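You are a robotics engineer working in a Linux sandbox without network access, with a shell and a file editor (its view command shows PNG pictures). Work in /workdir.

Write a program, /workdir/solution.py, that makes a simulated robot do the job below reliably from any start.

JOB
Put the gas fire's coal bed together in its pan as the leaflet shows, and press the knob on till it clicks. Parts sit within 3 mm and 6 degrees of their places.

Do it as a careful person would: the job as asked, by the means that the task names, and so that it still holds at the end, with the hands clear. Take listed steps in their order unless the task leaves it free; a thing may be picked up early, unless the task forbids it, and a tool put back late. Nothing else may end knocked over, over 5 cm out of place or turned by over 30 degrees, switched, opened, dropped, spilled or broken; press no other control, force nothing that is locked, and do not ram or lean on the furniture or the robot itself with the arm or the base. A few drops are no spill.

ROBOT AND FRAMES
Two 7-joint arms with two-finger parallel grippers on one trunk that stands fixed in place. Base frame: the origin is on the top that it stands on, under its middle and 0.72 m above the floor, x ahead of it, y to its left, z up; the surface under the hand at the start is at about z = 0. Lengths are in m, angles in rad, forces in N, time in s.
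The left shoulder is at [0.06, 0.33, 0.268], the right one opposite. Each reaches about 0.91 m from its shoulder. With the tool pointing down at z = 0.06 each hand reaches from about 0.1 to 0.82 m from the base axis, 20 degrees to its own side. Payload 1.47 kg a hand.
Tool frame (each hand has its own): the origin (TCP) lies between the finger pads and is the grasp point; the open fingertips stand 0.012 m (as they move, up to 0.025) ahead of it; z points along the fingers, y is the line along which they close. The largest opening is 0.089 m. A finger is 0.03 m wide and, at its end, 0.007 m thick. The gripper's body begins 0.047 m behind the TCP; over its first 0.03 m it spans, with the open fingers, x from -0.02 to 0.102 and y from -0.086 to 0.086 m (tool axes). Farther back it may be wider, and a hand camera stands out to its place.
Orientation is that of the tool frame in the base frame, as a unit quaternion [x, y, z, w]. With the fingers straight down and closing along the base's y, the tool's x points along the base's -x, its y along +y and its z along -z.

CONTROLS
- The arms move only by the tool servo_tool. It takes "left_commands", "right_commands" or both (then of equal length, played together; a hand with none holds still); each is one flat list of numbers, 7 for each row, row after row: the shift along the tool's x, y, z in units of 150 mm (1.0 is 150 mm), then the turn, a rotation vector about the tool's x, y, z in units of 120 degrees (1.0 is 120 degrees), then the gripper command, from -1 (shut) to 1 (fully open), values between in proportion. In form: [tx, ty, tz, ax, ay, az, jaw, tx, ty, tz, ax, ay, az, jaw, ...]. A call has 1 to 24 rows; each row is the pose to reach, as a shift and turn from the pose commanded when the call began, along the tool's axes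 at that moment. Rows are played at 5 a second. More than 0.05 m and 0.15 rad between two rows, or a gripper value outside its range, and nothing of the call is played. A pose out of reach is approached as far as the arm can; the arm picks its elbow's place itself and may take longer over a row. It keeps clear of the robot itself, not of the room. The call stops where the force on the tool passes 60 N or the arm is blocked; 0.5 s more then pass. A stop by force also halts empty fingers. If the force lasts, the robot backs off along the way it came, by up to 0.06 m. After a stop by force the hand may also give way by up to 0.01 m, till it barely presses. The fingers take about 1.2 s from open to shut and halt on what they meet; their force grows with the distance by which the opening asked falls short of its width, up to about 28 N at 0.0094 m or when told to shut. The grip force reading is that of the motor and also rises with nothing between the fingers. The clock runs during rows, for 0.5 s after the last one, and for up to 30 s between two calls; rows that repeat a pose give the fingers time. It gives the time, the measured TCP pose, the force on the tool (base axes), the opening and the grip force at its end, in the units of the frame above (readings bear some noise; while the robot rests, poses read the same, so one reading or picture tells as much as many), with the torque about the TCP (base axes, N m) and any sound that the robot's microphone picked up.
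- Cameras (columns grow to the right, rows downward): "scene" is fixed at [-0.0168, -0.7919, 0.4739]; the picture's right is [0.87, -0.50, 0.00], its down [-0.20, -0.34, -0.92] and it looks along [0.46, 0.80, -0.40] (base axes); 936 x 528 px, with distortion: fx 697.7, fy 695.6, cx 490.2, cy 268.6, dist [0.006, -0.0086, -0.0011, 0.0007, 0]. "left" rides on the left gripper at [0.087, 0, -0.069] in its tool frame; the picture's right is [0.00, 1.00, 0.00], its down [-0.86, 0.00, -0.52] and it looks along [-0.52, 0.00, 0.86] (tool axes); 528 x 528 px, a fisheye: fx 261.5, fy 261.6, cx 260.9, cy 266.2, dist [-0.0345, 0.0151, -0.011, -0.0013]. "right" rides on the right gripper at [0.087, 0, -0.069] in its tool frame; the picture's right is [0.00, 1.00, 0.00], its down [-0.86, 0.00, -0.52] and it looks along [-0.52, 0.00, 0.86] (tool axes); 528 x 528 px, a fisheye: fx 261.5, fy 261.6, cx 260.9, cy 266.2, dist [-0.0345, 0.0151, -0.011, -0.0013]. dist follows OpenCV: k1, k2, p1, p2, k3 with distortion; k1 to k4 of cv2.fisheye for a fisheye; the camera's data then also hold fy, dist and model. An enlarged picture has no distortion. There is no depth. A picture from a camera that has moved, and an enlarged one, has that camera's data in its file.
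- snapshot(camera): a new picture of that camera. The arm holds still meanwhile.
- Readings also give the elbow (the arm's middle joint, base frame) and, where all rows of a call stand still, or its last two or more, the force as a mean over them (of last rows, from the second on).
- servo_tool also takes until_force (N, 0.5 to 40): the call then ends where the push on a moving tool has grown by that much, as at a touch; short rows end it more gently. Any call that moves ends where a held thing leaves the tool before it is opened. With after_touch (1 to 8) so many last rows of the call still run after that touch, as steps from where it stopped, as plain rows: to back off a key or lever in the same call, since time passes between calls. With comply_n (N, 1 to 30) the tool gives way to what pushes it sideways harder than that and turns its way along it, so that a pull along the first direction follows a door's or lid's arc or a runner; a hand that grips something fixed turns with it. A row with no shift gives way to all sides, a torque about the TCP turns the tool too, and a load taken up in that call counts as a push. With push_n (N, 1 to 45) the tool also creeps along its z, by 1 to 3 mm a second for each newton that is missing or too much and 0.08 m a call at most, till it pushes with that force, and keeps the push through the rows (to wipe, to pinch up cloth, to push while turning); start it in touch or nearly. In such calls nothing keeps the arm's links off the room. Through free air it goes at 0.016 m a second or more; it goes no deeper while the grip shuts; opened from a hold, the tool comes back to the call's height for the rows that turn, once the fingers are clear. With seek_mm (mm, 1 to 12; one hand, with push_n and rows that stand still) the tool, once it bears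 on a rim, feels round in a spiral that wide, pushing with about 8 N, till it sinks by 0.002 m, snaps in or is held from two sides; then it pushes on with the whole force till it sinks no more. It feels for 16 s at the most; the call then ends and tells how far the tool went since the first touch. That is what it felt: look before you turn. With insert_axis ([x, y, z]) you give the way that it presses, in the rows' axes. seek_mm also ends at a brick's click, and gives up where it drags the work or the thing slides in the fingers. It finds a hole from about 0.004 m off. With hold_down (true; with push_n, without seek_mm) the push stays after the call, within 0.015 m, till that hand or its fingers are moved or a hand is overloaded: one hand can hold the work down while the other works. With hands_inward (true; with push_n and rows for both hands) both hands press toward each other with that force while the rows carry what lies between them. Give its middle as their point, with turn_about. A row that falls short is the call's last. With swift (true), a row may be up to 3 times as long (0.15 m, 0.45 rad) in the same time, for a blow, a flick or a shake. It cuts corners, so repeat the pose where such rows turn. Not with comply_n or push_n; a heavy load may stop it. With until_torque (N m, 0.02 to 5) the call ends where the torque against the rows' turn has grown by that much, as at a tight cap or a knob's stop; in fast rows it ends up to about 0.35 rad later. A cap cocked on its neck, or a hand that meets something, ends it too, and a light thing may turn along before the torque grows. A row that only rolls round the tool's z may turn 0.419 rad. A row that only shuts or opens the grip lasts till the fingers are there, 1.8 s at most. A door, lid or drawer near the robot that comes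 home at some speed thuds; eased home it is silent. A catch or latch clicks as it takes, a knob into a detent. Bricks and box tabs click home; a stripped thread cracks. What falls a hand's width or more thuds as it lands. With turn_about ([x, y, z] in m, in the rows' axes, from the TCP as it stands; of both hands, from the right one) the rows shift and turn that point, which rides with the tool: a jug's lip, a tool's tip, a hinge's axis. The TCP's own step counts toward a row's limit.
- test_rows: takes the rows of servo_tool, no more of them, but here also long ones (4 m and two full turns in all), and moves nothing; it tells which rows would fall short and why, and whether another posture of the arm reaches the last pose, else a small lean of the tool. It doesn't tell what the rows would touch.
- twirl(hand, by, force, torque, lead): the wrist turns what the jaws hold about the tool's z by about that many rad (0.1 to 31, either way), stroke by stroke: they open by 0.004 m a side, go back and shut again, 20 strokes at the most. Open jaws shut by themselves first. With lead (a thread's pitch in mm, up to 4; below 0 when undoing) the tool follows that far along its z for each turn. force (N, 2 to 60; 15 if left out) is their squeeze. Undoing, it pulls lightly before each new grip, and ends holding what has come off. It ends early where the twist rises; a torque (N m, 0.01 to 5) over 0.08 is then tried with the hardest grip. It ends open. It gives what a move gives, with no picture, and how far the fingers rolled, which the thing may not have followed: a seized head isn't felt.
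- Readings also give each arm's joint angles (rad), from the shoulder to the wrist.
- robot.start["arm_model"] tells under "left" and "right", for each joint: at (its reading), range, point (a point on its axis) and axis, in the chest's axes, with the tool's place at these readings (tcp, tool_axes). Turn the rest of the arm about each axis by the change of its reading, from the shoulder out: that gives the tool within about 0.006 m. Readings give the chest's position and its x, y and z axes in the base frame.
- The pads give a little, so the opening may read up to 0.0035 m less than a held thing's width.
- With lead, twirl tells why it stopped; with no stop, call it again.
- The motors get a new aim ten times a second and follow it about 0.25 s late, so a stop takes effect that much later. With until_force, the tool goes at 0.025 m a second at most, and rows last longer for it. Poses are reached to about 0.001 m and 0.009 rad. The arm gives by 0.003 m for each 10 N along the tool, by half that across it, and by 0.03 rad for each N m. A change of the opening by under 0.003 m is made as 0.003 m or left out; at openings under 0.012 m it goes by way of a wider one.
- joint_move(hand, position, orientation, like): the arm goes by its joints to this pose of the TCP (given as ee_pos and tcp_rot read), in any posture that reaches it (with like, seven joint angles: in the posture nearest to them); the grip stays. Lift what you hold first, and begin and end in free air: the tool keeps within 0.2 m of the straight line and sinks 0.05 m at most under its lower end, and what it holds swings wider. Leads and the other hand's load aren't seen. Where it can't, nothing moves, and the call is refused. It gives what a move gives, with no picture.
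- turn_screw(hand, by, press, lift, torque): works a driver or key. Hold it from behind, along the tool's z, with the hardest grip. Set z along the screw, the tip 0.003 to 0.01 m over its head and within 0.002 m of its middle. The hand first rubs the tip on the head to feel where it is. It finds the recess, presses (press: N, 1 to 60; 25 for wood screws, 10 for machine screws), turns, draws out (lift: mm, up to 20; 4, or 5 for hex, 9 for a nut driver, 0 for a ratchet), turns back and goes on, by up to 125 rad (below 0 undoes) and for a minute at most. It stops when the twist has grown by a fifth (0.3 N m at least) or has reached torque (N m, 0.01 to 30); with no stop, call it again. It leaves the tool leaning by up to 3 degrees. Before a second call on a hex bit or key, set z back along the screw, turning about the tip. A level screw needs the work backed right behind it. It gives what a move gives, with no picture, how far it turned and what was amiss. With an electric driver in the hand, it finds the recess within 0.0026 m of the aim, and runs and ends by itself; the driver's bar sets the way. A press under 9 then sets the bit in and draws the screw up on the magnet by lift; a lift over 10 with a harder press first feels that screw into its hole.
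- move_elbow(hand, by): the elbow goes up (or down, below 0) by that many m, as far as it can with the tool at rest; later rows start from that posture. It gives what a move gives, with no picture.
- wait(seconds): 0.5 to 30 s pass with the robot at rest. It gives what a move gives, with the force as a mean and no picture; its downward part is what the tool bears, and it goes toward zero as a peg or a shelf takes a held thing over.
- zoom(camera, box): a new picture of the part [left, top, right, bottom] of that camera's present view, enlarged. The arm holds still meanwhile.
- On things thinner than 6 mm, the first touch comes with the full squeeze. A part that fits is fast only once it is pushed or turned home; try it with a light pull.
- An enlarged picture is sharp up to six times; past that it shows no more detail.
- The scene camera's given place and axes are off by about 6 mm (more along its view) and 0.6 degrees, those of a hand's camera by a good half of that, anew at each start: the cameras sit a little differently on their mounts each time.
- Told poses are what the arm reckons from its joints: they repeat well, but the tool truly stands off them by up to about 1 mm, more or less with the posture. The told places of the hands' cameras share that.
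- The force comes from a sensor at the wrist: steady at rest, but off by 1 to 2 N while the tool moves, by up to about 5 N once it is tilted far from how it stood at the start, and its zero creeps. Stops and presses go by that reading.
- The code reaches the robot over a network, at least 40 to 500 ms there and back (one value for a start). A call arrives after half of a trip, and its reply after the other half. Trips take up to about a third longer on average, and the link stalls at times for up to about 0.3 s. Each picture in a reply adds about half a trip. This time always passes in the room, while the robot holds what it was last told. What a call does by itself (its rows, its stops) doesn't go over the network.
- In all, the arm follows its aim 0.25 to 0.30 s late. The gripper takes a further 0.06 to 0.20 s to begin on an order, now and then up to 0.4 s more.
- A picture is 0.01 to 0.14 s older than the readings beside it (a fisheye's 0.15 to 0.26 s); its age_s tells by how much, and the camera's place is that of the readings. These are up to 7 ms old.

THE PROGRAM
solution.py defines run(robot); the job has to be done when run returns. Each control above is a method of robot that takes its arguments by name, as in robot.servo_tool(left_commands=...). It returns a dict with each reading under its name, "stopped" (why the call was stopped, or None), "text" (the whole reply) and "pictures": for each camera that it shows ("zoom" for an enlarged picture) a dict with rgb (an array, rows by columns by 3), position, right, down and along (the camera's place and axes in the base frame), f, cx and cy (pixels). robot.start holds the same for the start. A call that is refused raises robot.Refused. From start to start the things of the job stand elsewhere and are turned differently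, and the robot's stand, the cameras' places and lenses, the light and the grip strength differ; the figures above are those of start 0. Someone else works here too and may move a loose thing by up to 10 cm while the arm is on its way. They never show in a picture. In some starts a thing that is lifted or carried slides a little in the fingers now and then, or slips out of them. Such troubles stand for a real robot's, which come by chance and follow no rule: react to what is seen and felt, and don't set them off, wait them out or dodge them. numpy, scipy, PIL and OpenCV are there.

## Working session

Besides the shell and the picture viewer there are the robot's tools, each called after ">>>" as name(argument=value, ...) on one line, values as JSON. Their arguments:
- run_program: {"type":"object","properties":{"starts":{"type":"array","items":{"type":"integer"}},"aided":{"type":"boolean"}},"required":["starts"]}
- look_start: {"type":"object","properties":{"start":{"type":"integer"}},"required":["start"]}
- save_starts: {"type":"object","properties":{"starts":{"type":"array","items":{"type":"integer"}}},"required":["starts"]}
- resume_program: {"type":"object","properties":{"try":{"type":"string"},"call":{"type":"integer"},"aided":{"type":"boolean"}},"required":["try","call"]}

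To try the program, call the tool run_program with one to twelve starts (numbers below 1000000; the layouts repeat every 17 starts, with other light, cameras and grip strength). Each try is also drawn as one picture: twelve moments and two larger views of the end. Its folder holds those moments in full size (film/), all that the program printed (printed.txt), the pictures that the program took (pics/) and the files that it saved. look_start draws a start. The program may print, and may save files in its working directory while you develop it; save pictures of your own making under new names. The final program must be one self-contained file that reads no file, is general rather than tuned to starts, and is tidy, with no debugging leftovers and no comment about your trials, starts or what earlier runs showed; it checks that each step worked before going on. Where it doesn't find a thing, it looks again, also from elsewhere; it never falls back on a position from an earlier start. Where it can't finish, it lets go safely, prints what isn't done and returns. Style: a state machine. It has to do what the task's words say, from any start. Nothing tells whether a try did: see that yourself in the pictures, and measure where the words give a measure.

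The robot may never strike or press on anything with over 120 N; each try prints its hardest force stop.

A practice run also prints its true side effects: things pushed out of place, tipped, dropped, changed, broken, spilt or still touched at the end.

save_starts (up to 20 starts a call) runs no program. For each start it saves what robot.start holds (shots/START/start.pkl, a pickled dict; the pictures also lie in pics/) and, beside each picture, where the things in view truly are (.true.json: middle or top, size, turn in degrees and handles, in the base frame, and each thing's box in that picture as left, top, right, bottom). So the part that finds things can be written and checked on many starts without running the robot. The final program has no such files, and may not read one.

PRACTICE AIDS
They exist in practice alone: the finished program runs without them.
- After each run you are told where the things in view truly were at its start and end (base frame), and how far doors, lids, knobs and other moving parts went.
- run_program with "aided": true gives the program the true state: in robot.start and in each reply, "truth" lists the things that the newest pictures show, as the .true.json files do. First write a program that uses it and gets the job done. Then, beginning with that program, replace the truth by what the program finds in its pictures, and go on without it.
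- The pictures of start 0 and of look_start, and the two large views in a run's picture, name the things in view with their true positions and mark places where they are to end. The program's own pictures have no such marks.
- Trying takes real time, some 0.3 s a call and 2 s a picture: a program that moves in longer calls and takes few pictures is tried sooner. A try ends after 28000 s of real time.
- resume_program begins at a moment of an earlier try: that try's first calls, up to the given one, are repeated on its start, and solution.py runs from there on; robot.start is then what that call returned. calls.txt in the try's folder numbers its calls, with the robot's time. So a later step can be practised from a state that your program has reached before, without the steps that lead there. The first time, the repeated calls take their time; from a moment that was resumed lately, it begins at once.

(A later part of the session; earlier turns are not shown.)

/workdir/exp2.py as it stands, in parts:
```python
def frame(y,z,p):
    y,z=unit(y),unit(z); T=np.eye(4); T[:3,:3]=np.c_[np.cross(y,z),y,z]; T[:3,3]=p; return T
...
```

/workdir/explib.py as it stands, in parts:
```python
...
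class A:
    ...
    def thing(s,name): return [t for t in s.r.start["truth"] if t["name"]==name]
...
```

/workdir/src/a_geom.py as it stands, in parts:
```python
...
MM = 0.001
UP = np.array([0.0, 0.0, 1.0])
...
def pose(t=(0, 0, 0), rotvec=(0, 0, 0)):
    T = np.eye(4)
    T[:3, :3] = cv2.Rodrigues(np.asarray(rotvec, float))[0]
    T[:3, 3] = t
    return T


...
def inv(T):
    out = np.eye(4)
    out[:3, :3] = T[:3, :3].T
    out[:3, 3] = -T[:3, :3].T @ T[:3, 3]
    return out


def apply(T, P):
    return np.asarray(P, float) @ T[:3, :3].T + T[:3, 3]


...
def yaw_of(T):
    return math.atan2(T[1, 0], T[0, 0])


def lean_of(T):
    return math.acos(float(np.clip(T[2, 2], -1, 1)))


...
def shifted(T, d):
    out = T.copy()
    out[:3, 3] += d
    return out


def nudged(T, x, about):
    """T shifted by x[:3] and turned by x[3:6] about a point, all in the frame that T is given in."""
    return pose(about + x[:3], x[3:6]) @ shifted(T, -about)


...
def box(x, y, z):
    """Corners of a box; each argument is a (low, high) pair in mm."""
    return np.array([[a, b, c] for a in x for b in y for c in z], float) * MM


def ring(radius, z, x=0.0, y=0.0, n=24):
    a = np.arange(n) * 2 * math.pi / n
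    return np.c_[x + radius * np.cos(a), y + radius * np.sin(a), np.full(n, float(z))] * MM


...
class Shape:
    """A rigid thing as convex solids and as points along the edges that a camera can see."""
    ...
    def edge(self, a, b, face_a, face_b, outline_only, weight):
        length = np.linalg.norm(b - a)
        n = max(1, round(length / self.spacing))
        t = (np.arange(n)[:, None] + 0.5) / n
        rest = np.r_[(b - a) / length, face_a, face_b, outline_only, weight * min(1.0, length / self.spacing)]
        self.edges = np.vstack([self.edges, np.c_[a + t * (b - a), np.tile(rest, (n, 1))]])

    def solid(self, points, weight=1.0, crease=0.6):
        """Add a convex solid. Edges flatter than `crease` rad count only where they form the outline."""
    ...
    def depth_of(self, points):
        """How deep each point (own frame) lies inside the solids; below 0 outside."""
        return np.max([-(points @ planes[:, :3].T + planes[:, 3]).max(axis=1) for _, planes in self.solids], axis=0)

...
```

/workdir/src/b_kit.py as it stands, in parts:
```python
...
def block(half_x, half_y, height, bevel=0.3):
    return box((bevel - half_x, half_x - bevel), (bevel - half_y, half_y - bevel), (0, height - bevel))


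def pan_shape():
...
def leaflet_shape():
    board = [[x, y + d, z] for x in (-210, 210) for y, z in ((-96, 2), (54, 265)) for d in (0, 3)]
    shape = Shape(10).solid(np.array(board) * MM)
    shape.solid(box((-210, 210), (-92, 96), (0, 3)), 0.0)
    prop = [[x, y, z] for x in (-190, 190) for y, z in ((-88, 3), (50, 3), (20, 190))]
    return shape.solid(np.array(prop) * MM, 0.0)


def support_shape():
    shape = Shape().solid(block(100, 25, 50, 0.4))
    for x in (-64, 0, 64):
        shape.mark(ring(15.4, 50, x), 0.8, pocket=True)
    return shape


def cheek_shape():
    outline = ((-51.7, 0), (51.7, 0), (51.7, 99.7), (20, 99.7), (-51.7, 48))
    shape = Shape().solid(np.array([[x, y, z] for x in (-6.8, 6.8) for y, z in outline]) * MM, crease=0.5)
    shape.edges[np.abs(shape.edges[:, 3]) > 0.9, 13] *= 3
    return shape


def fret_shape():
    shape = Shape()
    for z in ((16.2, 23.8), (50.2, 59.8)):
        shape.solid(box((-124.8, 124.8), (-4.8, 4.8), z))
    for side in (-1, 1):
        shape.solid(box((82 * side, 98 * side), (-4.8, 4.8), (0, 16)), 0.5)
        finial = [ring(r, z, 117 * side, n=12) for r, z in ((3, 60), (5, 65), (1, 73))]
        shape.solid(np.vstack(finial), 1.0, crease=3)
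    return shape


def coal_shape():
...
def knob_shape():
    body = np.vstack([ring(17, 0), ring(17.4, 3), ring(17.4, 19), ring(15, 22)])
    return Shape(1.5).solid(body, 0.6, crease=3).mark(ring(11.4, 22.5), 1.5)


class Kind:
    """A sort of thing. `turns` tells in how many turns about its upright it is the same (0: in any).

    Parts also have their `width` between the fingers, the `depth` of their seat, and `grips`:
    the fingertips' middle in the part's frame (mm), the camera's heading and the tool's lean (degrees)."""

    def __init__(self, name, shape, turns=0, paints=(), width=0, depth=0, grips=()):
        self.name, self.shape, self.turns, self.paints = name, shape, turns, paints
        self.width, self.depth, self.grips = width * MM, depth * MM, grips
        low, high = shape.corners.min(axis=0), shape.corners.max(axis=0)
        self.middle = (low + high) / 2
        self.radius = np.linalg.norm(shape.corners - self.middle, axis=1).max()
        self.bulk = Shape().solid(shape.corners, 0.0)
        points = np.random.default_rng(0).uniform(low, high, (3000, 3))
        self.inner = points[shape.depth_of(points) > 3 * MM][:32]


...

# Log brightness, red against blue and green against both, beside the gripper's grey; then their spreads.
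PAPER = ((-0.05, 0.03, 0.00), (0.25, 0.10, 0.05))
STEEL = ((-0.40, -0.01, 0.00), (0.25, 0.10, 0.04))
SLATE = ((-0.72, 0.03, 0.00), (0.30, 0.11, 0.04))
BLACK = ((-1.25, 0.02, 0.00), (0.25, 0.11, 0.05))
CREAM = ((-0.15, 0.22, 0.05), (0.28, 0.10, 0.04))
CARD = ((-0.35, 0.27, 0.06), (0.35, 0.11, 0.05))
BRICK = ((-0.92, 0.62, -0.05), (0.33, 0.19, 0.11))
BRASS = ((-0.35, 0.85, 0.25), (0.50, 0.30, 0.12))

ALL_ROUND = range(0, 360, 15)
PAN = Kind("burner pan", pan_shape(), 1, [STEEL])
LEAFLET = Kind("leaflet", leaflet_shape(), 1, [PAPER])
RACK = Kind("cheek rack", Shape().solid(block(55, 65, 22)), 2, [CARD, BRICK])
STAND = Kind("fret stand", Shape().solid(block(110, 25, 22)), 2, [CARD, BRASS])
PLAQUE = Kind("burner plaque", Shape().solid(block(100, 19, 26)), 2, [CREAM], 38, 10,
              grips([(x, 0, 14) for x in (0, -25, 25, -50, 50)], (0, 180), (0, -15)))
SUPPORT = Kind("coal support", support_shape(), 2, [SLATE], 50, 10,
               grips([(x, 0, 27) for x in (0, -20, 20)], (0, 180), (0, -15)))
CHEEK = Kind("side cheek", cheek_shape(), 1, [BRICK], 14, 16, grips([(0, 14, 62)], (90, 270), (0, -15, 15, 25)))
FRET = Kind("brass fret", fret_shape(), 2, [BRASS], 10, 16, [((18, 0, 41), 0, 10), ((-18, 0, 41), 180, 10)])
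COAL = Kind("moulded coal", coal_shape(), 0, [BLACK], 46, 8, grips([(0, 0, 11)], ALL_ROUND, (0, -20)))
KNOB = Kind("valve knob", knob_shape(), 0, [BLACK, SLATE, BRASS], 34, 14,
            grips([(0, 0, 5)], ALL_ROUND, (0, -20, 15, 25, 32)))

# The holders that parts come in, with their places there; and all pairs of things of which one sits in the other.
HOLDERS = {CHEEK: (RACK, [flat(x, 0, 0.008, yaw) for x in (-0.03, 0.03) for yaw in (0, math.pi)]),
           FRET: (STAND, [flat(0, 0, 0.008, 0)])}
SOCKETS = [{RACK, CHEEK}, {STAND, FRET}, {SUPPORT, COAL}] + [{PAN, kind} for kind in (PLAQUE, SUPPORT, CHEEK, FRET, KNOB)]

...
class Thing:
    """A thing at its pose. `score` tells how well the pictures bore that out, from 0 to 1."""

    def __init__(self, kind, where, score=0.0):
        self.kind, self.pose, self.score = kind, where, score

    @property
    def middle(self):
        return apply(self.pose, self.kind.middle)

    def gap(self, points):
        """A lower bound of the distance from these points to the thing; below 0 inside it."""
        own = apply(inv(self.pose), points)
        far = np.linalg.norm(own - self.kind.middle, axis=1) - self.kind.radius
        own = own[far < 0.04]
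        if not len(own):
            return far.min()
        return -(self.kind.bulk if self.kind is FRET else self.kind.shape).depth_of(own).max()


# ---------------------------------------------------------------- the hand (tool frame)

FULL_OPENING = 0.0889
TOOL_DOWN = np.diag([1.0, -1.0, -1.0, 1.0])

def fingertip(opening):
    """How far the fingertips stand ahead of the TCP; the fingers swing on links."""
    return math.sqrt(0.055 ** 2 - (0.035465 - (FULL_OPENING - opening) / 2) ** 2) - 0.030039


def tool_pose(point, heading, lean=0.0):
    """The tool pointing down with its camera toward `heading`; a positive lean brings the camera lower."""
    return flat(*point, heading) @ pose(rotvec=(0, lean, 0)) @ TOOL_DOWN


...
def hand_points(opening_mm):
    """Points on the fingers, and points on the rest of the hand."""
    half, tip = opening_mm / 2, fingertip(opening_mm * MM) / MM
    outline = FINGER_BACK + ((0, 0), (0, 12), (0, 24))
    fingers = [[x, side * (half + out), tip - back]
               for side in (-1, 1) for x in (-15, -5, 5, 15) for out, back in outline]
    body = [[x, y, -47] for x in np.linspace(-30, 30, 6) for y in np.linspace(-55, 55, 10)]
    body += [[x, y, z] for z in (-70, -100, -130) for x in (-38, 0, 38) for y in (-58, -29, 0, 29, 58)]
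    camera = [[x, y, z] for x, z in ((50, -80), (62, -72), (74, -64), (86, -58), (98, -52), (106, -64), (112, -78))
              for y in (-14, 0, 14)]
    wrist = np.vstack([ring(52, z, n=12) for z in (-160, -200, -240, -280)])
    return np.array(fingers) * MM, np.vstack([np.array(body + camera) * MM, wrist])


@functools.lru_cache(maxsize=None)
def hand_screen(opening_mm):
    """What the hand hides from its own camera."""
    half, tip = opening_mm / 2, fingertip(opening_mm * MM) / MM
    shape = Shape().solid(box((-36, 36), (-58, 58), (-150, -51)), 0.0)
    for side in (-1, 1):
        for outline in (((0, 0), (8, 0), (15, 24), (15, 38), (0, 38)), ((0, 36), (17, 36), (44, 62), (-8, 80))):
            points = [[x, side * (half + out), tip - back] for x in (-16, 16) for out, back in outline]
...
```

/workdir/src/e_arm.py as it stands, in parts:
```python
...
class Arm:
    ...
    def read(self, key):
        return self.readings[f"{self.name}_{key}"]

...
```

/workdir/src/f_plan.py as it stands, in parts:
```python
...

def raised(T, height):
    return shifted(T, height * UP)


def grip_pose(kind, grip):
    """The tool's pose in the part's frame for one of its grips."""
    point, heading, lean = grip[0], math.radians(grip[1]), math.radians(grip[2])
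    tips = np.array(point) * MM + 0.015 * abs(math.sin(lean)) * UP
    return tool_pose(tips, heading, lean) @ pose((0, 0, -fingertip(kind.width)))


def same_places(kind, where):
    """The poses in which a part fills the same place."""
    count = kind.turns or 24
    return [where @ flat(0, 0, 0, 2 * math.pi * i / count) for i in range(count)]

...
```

View /workdir/v/a.png

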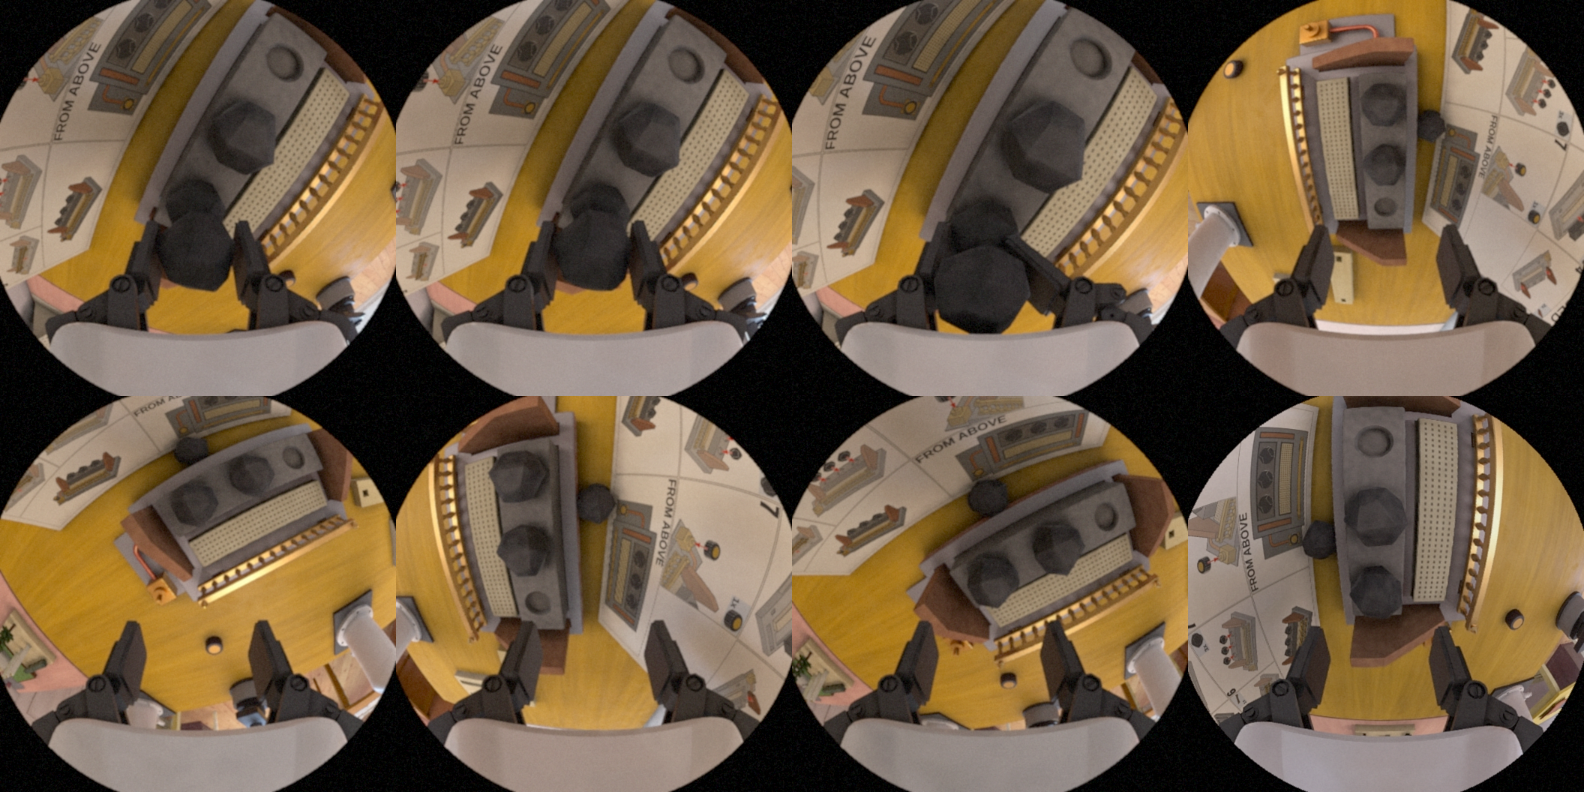

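```bash
cd /workdir && cp -r src src_v1 && python - <<'E'
s=open('src/a_geom.py').read()
s=s.replace('''def nudged(T, x, about):''','''def raised(T, height):
    return shifted(T, height * UP)


def backed(T, distance):
    """A tool's pose drawn back along the tool."""
    return T @ pose((0, 0, -distance))


def turned(x=0.0, y=0.0, z=0.0):
    """A turn by so many degrees about x, then y, then z."""
    return pose(rotvec=Rotation.from_euler("xyz", (x, y, z), degrees=True).as_rotvec())


def nudged(T, x, about):''')
open('src/a_geom.py','w').write(s)

s=open('src/b_kit.py').read()
shapes=s[:s.index('class Kind:')]
hand=s[s.index('# ---------------------------------------------------------------- the hand'):]
hand=hand.replace('''    half, tip = opening_mm / 2, fingertip(opening_mm * MM) / MM
    shape = Shape().solid(box((-36, 36), (-58, 58), (-150, -51)), 0.0)
    for side in (-1, 1):
        for outline in (((0, 0), (8, 0), (15, 24), (15, 38), (0, 38)), ((0, 36), (17, 36), (44, 62), (-8, 80))):
            points = [[x, side * (half + out), tip - back] for x in (-16, 16) for out, back in outline]
            shape.solid(np.array(points) * MM, 0.0)
    return shape
''','''    half, tip = opening_mm / 2, fingertip(opening_mm * MM) / MM
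    shape = Shape().solid(box((-36, 36), (-58, 58), (-150, -51)), 0.0)
    for side in (-1, 1):
        for outline in (((0, 0), (8, 0), (15, 24), (15, 38), (0, 38)), ((0, 36), (17, 36), (44, 62), (-8, 80))):
            points = [[x, side * max(half + out, min(back / 5, 7)), tip - back]
                      for x in (-16, 16) for out, back in outline]
            shape.solid(np.array(points) * MM, 0.0)
    return shape


@functools.lru_cache(maxsize=None)
def hand_shape(opening_mm):
    """The whole hand with its camera and wrist, as something for the other hand to keep clear of."""
    shape = Shape().solid(box((36, 112), (-15, 15), (-95, -54)), 0.0)
    shape.solid(np.vstack([ring(54, z, n=12) for z in (-150, -300)]), 0.0)
    for corners, _ in hand_screen(opening_mm).solids:
        shape.solid(corners, 0.0)
    return shape
''')
shapes=shapes.replace("shape.solid(np.vstack(finial), 1.0, crease=3)","shape.solid(np.vstack(finial), 3.0, crease=3)")
kinds='''Grip = collections.namedtuple("Grip", "tool width cost")
ALL_ROUND = range(0, 360, 15)


def grips(width, points, headings, leans, lie=np.eye(4), cost=0.0):
    """Grips from above on a part that lies like `lie`, as poses of the tool in the part's frame.

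    The points (mm, the best first) are for the fingertips' middle; headings and leans are in degrees."""
    found = []
    for point, heading, lean in itertools.product(np.array(points), np.radians(headings), np.radians(leans)):
        tips = apply(lie, point * MM) + FINGER_HALF * abs(math.sin(lean)) * UP
        tool = inv(lie) @ backed(tool_pose(tips, heading, lean), fingertip(width * MM))
        found.append(Grip(tool, width * MM, cost + 6 * abs(lean) + np.linalg.norm(point - points[0]) / 8))
    return found


class Kind:
    """A sort of thing. `turns` tells in how many turns about its upright it is the same (0: in any).

    Parts also have the `depth` of their seat, their grips, and `falls`: other ways than upright that they may lie."""

    def __init__(self, name, shape, turns=0, paints=(), depth=0, grips=(), falls=()):
        self.name, self.shape, self.turns, self.paints = name, shape, turns, paints
        self.depth, self.grips = depth * MM, grips
        self.lies = [self.resting(lie, 0.0) for lie in (np.eye(4), *falls)]
        low, high = shape.corners.min(axis=0), shape.corners.max(axis=0)
        self.middle = (low + high) / 2
        self.radius = np.linalg.norm(shape.corners - self.middle, axis=1).max()
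        self.bulk = Shape().solid(shape.corners, 0.0)
        points = np.random.default_rng(0).uniform(low, high, (3000, 3))
        self.inner = points[shape.depth_of(points) > 3 * MM][:32]

    def lowest(self, where):
        return apply(where, self.shape.corners)[:, 2].min()

    def resting(self, where, height):
        return raised(where, height - self.lowest(where))

    def grips_at(self, where):
        return self.grips


class RoundKind(Kind):
    """A part that can be taken from any side: across its `waist`, with the fingertips a little past it."""

    def __init__(self, name, shape, paints, depth, width, waist, past, falls=()):
        super().__init__(name, shape, 0, paints, depth, (), falls)
        self.width, self.waist, self.past = width * MM, waist * MM, past * MM

    def grips_at(self, where):
        upright = lean_of(where) < 0.2
        first = yaw_of(where) if upright else math.atan2(where[1, 2], where[0, 2])
        floor = self.lowest(where) + (self.waist - self.past if upright else 0.003)
        leans = (0, -20, 15, 25, 35, -45) if upright else (0, -15, 15, -30, 30, -45, -60)
        found = []
        for heading, lean in itertools.product(first + np.radians(ALL_ROUND), np.radians(leans)):
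            tips = backed(tool_pose(apply(where, self.waist * UP), heading, lean), -self.past)
            tips = raised(tips, max(0.0, floor + FINGER_HALF * abs(math.sin(lean)) - tips[2, 3]))
            tool = inv(where) @ backed(tips, fingertip(self.width))
            if self.waist > self.width / 2 or abs(tool[2, 1]) < 0.15:
                found.append(Grip(tool, self.width, 6 * abs(lean) + 10 * abs(tool[2, 1])))
        return found


def bar_grips(width, height, tips, offsets):
    upright = grips(width, [(x, 0, z) for z in tips for x in offsets], (0, 180), (0, -15, 20))
    on_side = [grips(height, [(x, side * (width / 2 - 10), height / 2) for x in (-45, 45)], (0, 180), (0, -25),
                     turned(x=-90 * side)) for side in (-1, 1)]
    return upright + on_side[0] + on_side[1]


def cheek_grips():
    """By its faces from any edge; lying flat, across the wedge that its slope makes with another edge."""
    found = grips(14, [(0, 14, 62), (0, 30, 68)], (90, 270), (0, -15, 15, 25, -35))
    for point, turn in (((0, 20, 45), 90), ((0, 8, 30), 180), ((0, -22, 25), 270), ((0, -2, 52), -36)):
        found += grips(14, [point], (90, 270), (0, -25, 25), turned(x=turn), 6.0)
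    for side in (-1, 1):
        lie = turned(y=90 * side)
        found += grips(69, [(4 * side, -30.8, 28.3)], (90 - 17.9 * side, 270 - 17.9 * side), (0,), lie)
        found += grips(56, [(4 * side, -49.8, 22.1)], (90 - 17.9 * side, 270 - 17.9 * side), (0,), lie, 5.0)
    return found


def fret_grips():
    """By its top rail, so that the camera sees both ends; lying flat, across its rails."""
    found = []
    for side in (-1, 1):
        found += grips(10, [(16 * side, 0, 40)], (90 - 90 * side,), (12,))
        found += grips(10, [(16 * side, 0, 41)], (90 - 90 * side,), (0, -15, 22), cost=6.0)
        found += grips(44, [(x, 2.5 * side, 38) for x in (-38, 38)], (0, 180), (0, -15), turned(x=-90 * side))
    return found


'''+s[s.index('# Log brightness'):s.index('ALL_ROUND = range')]+'''PAN = Kind("burner pan", pan_shape(), 1, [STEEL])
LEAFLET = Kind("leaflet", leaflet_shape(), 1, [PAPER])
RACK = Kind("cheek rack", Shape().solid(block(55, 65, 22)), 2, [CARD, BRICK])
STAND = Kind("fret stand", Shape().solid(block(110, 25, 22)), 2, [CARD, BRASS])
PLAQUE = Kind("burner plaque", Shape().solid(block(100, 19, 26)), 2, [CREAM], 10,
              bar_grips(38, 26, (14,), (0, -25, 25, -50, 50)), [turned(y=12), turned(x=30), turned(x=90)])
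SUPPORT = Kind("coal support", support_shape(), 2, [SLATE], 10,
               bar_grips(50, 50, (27, 34), (0, -20, 20)), [turned(y=12), turned(x=30), turned(x=90)])
CHEEK = Kind("side cheek", cheek_shape(), 1, [BRICK], 16, cheek_grips(),
             [turned(y=side * angle) for side in (-1, 1) for angle in (90, 65, 35, 115)] + [turned(x=-90)]
             + [turned(x=angle) @ turned(y=side * 90) for side in (-1, 1) for angle in (-25, 25)])
FRET = Kind("brass fret", fret_shape(), 2, [BRASS], 16, fret_grips(),
            [turned(x=angle) for angle in (90, 65, 35, 115)] + [turned(x=90, y=angle) for angle in (-10, 10)]
            + [turned(y=8)])
COAL = RoundKind("moulded coal", coal_shape(), [BLACK], 8, 46, 24, 12)
KNOB = RoundKind("valve knob", knob_shape(), [BLACK, SLATE, BRASS], 14, 34, 11, 6, [turned(x=90), turned(x=180)])

'''+s[s.index('# The holders that parts'):s.index('# ---------------------------------------------------------------- the hand')].rstrip()+'\n'
hand=hand.replace('FULL_OPENING = 0.0889\n','FULL_OPENING, FINGER_HALF = 0.0889, 0.015\n')
kinds=kinds.replace('''    def gap(self, points):''','''    @property
    def inner(self):
        return apply(self.pose, self.kind.inner)

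    def gap(self, points):''')
open('src/b_kit.py','w').write('\n\n'+hand+shapes+kinds)
E
python -c "
from dev import *
print(len(CHEEK.grips),len(FRET.grips),len(PLAQUE.grips),len(COAL.grips_at(np.eye(4))),len(KNOB.grips_at(turned(x=90))))
for g in CHEEK.grips[-8:]+FRET.grips[:6]+SUPPORT.grips[-8:-6]: print((apply(g.tool,(0,0,fingertip(g.width)))*1000).round(1),g.tool[:3,1],g.tool[:3,2],g.width,round(g.cost,1))
"
```

```text
52 24 46 144 14
[ -4.  -30.8  28.3] [ 0.     0.307 -0.952] [-1.  0. -0.] 0.069 0.0
[ -4.  -30.8  28.3] [-0.    -0.307  0.952] [-1.  0. -0.] 0.069 0.0
[ -4.  -49.8  22.1] [ 0.     0.307 -0.952] [-1.  0. -0.] 0.056 5.0
[ -4.  -49.8  22.1] [-0.    -0.307  0.952] [-1.  0. -0.] 0.056 5.0
[  4.  -30.8  28.3] [ 0.    -0.307  0.952] [ 1.  0. -0.] 0.069 0.0
[  4.  -30.8  28.3] [-0.     0.307 -0.952] [ 1.  0. -0.] 0.069 0.0
[  4.  -49.8  22.1] [ 0.    -0.307  0.952] [ 1.  0. -0.] 0.056 5.0
[  4.  -49.8  22.1] [-0.     0.307 -0.952] [ 1.  0. -0.] 0.056 5.0
[-16.    0.   43.1] [0. 1. 0.] [ 0.208 -0.    -0.978] 0.01 1.3
[-16.   0.  41.] [0. 1. 0.] [ 0.  0. -1.] 0.01 6.0
[-16.    0.   44.9] [0. 1. 0.] [-0.259  0.    -0.966] 0.01 7.6
[-16.    0.   46.6] [0. 1. 0.] [ 0.375 -0.    -0.927] 0.01 8.3
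[-38.   -2.5  38. ] [ 0. -0.  1.] [ 0. -1. -0.] 0.044 0.0
[-38.    1.4  38. ] [ 0. -0.  1.] [ 0.259 -0.966 -0.   ] 0.044 1.6
[-45.  15.  25.] [ 0. -0. -1.] [ 0.  1. -0.] 0.05 0.0
[-45.    8.7  25. ] [ 0. -0. -1.] [ 0.423  0.906 -0.   ] 0.05 2.6
```

```bash
cd /workdir && ls -la . src src_v1 && wc -l src/*.py && cat build.sh && cat src/a_geom.py
```

```text
.:
total 752
drwxr-xr-x  9 agent agent   4096 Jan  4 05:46 .
drwxr-xr-x 22 root  root    4096 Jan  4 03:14 ..
-rw-r--r--  1 agent agent   7967 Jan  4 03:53 aided1.py
-rw-r--r--  1 agent agent    888 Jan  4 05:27 b1.txt
-rw-r--r--  1 agent agent    877 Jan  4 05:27 b2.txt
-rw-r--r--  1 agent agent   2318 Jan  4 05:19 bench.py
-rw-r--r--  1 agent agent    129 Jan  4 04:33 build.sh
-rw-r--r--  1 agent agent    762 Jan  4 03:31 cal1.pkl
-rw-r--r--  1 agent agent   1155 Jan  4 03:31 cal1.py
-rw-r--r--  1 agent agent    753 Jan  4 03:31 cal2.py
-rw-r--r--  1 agent agent   2992 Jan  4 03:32 cal3.py
-rw-r--r--  1 agent agent   1106 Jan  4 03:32 cal4.py
-rw-r--r--  1 agent agent   2578 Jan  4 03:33 cal5.py
-rw-r--r--  1 agent agent   1296 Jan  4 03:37 coal1.py
-rw-r--r--  1 agent agent   1603 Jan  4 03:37 coal2.py
-rw-r--r--  1 agent agent    987 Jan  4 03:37 coal_22.pkl
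-rw-r--r--  1 agent agent   1011 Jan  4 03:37 coal_23.pkl
-rw-r--r--  1 agent agent   1035 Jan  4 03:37 coal_24.pkl
-rw-r--r--  1 agent agent   1059 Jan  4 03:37 coal_25.pkl
-rw-r--r--  1 agent agent   1083 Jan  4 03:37 coal_26.pkl
-rw-r--r--  1 agent agent   1107 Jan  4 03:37 coal_27.pkl
-rw-r--r--  1 agent agent   1131 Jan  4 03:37 coal_28.pkl
-rw-r--r--  1 agent agent   1155 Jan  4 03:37 coal_29.pkl
-rw-r--r--  1 agent agent   1179 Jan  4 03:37 coal_30.pkl
-rw-r--r--  1 agent agent   1203 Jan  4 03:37 coal_31.pkl
-rw-r--r--  1 agent agent   1227 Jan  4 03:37 coal_32.pkl
-rw-r--r--  1 agent agent   1251 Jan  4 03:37 coal_33.pkl
-rw-r--r--  1 agent agent   1275 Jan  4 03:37 coal_34.pkl
-rw-r--r--  1 agent agent   1299 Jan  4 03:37 coal_35.pkl
-rw-r--r--  1 agent agent   1323 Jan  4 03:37 coal_36.pkl
-rw-r--r--  1 agent agent   1347 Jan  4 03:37 coal_37.pkl
-rw-r--r--  1 agent agent   1371 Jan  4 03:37 coal_38.pkl
-rw-r--r--  1 agent agent   1395 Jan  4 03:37 coal_39.pkl
-rw-r--r--  1 agent agent   1419 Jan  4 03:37 coal_40.pkl
-rw-r--r--  1 agent agent   1443 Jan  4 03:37 coal_41.pkl
-rw-r--r--  1 agent agent   1467 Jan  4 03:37 coal_42.pkl
-rw-r--r--  1 agent agent   1491 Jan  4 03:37 coal_43.pkl
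-rw-r--r--  1 agent agent 301534 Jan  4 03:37 coalsil.pkl
-rw-r--r--  1 agent agent   1602 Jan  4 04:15 col.py
-rw-r--r--  1 agent agent   4497 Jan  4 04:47 dev.py
-rw-r--r--  1 agent agent      0 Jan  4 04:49 dev.txt
-rw-r--r--  1 agent agent   5231 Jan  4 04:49 devlog.py
-rw-r--r--  1 agent agent    873 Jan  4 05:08 exp1.py
-rw-r--r--  1 agent agent   1187 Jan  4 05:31 exp2.py
-rw-r--r--  1 agent agent   1165 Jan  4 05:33 exp3.py
-rw-r--r--  1 agent agent     86 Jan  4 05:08 exp_head.py
-rw-r--r--  1 agent agent   3028 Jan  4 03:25 explib.py
-rw-r--r--  1 agent agent   1001 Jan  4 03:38 fing.py
-rw-r--r--  1 agent agent  37256 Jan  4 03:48 layouts.pkl
-rw-r--r--  1 agent agent    984 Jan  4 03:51 leaf1.py
-rw-r--r--  1 agent agent    506 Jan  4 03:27 lsheet.py
-rw-r--r--  1 agent agent    555 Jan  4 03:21 mont.py
-rw-r--r--  1 agent agent    196 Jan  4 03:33 mountR.pkl
-rw-r--r--  1 agent agent   9091 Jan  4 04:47 mounts.pkl
-rw-r--r--  1 agent agent  32818 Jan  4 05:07 paints.pkl
drwxr-xr-x  2 agent agent   4096 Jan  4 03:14 pics
-rw-r--r--  1 agent agent    854 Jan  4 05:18 plan_dev.py
-rw-r--r--  1 agent agent    940 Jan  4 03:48 reach.py
-rw-r--r--  1 agent agent   4820 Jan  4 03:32 rel.pkl
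-rw-r--r--  1 agent agent    954 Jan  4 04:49 rep.py
drwxr-xr-x 42 agent agent   4096 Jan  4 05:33 runs
-rw-r--r--  1 agent agent    589 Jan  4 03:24 sheet.py
drwxr-xr-x 19 agent agent   4096 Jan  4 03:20 shots
-rw-r--r--  1 agent agent  47222 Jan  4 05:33 solution.py
drwxr-xr-x  2 agent agent   4096 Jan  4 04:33 src
drwxr-xr-x  2 agent agent   4096 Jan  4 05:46 src_v1
drwxr-xr-x  3 agent agent   4096 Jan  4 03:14 start0
-rw-r--r--  1 agent agent   1550 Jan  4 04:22 t1.py
-rw-r--r--  1 agent agent    671 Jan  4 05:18 t10.py
-rw-r--r--  1 agent agent   1037 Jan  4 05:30 t11.py
-rw-r--r--  1 agent agent    579 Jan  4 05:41 t12.py
-rw-r--r--  1 agent agent    445 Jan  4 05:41 t13.py
-rw-r--r--  1 agent agent   1089 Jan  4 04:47 t2.py
-rw-r--r--  1 agent agent   1062 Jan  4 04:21 t3.py
-rw-r--r--  1 agent agent    938 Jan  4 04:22 t4.py
-rw-r--r--  1 agent agent    508 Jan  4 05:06 t5.py
-rw-r--r--  1 agent agent   1363 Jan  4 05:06 t6.py
-rw-r--r--  1 agent agent   1209 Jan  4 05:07 t7.py
-rw-r--r--  1 agent agent    767 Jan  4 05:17 t8.py
-rw-r--r--  1 agent agent    680 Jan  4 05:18 t9.py
-rw-r--r--  1 agent agent    715 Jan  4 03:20 tab.py
drwxr-xr-x  2 agent agent   4096 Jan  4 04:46 v

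src:
total 100
drwxr-xr-x 2 agent agent  4096 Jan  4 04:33 .
drwxr-xr-x 9 agent agent  4096 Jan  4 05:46 ..
-rw-r--r-- 1 agent agent  5241 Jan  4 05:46 a_geom.py
-rw-r--r-- 1 agent agent 14188 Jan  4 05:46 b_kit.py
-rw-r--r-- 1 agent agent  8667 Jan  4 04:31 c_view.py
-rw-r--r-- 1 agent agent 10473 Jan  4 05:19 d_find.py
-rw-r--r-- 1 agent agent  6645 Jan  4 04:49 e_arm.py
-rw-r--r-- 1 agent agent  5487 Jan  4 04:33 f_plan.py
-rw-r--r-- 1 agent agent  9344 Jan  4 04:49 g_scene.py
-rw-r--r-- 1 agent agent 13511 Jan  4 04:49 h_job.py

src_v1:
total 96
drwxr-xr-x 2 agent agent  4096 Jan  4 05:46 .
drwxr-xr-x 9 agent agent  4096 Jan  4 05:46 ..
-rw-r--r-- 1 agent agent  4880 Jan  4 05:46 a_geom.py
-rw-r--r-- 1 agent agent  9803 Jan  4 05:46 b_kit.py
-rw-r--r-- 1 agent agent  8667 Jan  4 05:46 c_view.py
-rw-r--r-- 1 agent agent 10473 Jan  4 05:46 d_find.py
-rw-r--r-- 1 agent agent  6645 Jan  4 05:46 e_arm.py
-rw-r--r-- 1 agent agent  5487 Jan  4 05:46 f_plan.py
-rw-r--r-- 1 agent agent  9344 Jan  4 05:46 g_scene.py
-rw-r--r-- 1 agent agent 13511 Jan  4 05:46 h_job.py
  157 src/a_geom.py
  291 src/b_kit.py
  176 src/c_view.py
  194 src/d_find.py
  155 src/e_arm.py
  119 src/f_plan.py
  202 src/g_scene.py
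  314 src/h_job.py
 1608 total
cd /workdir; cat src/[a-h]_*.py devlog.py > solution.py; python -m pyflakes solution.py 2>/dev/null; python -c "import solution"
import collections
import functools
import itertools
import math

import cv2
import numpy as np
from scipy.spatial import ConvexHull
from scipy.spatial.transform import Rotation

MM = 0.001
UP = np.array([0.0, 0.0, 1.0])


# ---------------------------------------------------------------- poses

def pose(t=(0, 0, 0), rotvec=(0, 0, 0)):
    T = np.eye(4)
    T[:3, :3] = cv2.Rodrigues(np.asarray(rotvec, float))[0]
    T[:3, 3] = t
    return T


def flat(x, y, z, yaw):
    return pose((x, y, z), (0, 0, yaw))


def inv(T):
    out = np.eye(4)
    out[:3, :3] = T[:3, :3].T
    out[:3, 3] = -T[:3, :3].T @ T[:3, 3]
    return out


def apply(T, P):
    return np.asarray(P, float) @ T[:3, :3].T + T[:3, 3]


def rotvec_of(T):
    return Rotation.from_matrix(T[:3, :3]).as_rotvec()


def yaw_of(T):
    return math.atan2(T[1, 0], T[0, 0])


def lean_of(T):
    return math.acos(float(np.clip(T[2, 2], -1, 1)))


def wrap(a, period=2 * math.pi):
    return (a + period / 2) % period - period / 2


def shifted(T, d):
    out = T.copy()
    out[:3, 3] += d
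    return out


def raised(T, height):
    return shifted(T, height * UP)


def backed(T, distance):
    """A tool's pose drawn back along the tool."""
    return T @ pose((0, 0, -distance))


def turned(x=0.0, y=0.0, z=0.0):
    """A turn by so many degrees about x, then y, then z."""
    return pose(rotvec=Rotation.from_euler("xyz", (x, y, z), degrees=True).as_rotvec())


def nudged(T, x, about):
    """T shifted by x[:3] and turned by x[3:6] about a point, all in the frame that T is given in."""
    return pose(about + x[:3], x[3:6]) @ shifted(T, -about)


def mm(length):
    return round(length / MM)


def unit(v):
    v = np.asarray(v, float)
    return v / (np.linalg.norm(v, axis=-1, keepdims=True) + 1e-12)


# ---------------------------------------------------------------- shapes

def box(x, y, z):
    """Corners of a box; each argument is a (low, high) pair in mm."""
    return np.array([[a, b, c] for a in x for b in y for c in z], float) * MM


def ring(radius, z, x=0.0, y=0.0, n=24):
    a = np.arange(n) * 2 * math.pi / n
    return np.c_[x + radius * np.cos(a), y + radius * np.sin(a), np.full(n, float(z))] * MM


def rectangle(x, y, z):
    return np.array([[x[0], y[0], z], [x[1], y[0], z], [x[1], y[1], z], [x[0], y[1], z]], float) * MM


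class Shape:
    """A rigid thing as convex solids and as points along the edges that a camera can see."""

    def __init__(self, spacing=3.0):
        self.spacing = spacing * MM
        self.solids = []
        self.corners = np.zeros((0, 3))
        self.edges = np.zeros((0, 14))

    def edge(self, a, b, face_a, face_b, outline_only, weight):
        length = np.linalg.norm(b - a)
        n = max(1, round(length / self.spacing))
        t = (np.arange(n)[:, None] + 0.5) / n
        rest = np.r_[(b - a) / length, face_a, face_b, outline_only, weight * min(1.0, length / self.spacing)]
        self.edges = np.vstack([self.edges, np.c_[a + t * (b - a), np.tile(rest, (n, 1))]])

    def solid(self, points, weight=1.0, crease=0.6):
        """Add a convex solid. Edges flatter than `crease` rad count only where they form the outline."""
        hull = ConvexHull(points)
        self.solids.append((points[hull.vertices], np.unique(hull.equations.round(7), axis=0)))
        self.corners = np.vstack([self.corners, points[hull.vertices]])
        for i, (triangle, others) in enumerate(zip(hull.simplices, hull.neighbors)):
            for k, j in enumerate(others):
                face_a, face_b = hull.equations[i, :3], hull.equations[j, :3]
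                if j > i and face_a @ face_b < 0.9999 and weight > 0:
                    a, b = points[np.delete(triangle, k)]
                    self.edge(a, b, face_a, face_b, face_a @ face_b > math.cos(crease), weight)
        return self

    def mark(self, points, weight=1.0, pocket=False):
        """Add a closed line on a top face. The rim of a pocket counts only where it hides the pocket's wall."""
        for a, b in zip(points, np.roll(points, -1, axis=0)):
            wall = unit(np.cross(UP, b - a))
            wall *= np.sign(wall @ (points.mean(axis=0) - a))
            self.edge(a, b, UP, wall if pocket else UP, pocket, weight)
        return self

    def depth_of(self, points):
        """How deep each point (own frame) lies inside the solids; below 0 outside."""
        return np.max([-(points @ planes[:, :3].T + planes[:, 3]).max(axis=1) for _, planes in self.solids], axis=0)

    def hides(self, eye, points, grow=0.0):
        """Which points (own frame) are hidden from the eye by the solids, grown by so many m."""
        hidden = np.zeros(len(points), bool)
        for _, planes in self.solids:
            at_eye = planes[:, :3] @ eye + planes[:, 3] - grow
            at_point = points @ planes[:, :3].T + planes[:, 3] - grow
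            with np.errstate(divide="ignore", invalid="ignore"):
                cut = at_eye / (at_eye - at_point)
            enter = np.where((at_eye > 0) & (at_point <= 0), cut, 0.0).max(axis=1)
            leave = np.where((at_eye <= 0) & (at_point > 0), cut, 1.0).min(axis=1)
            hidden |= (enter < leave) & ~((at_eye > 0) & (at_point > 0)).any(axis=1)
        return hidden
```

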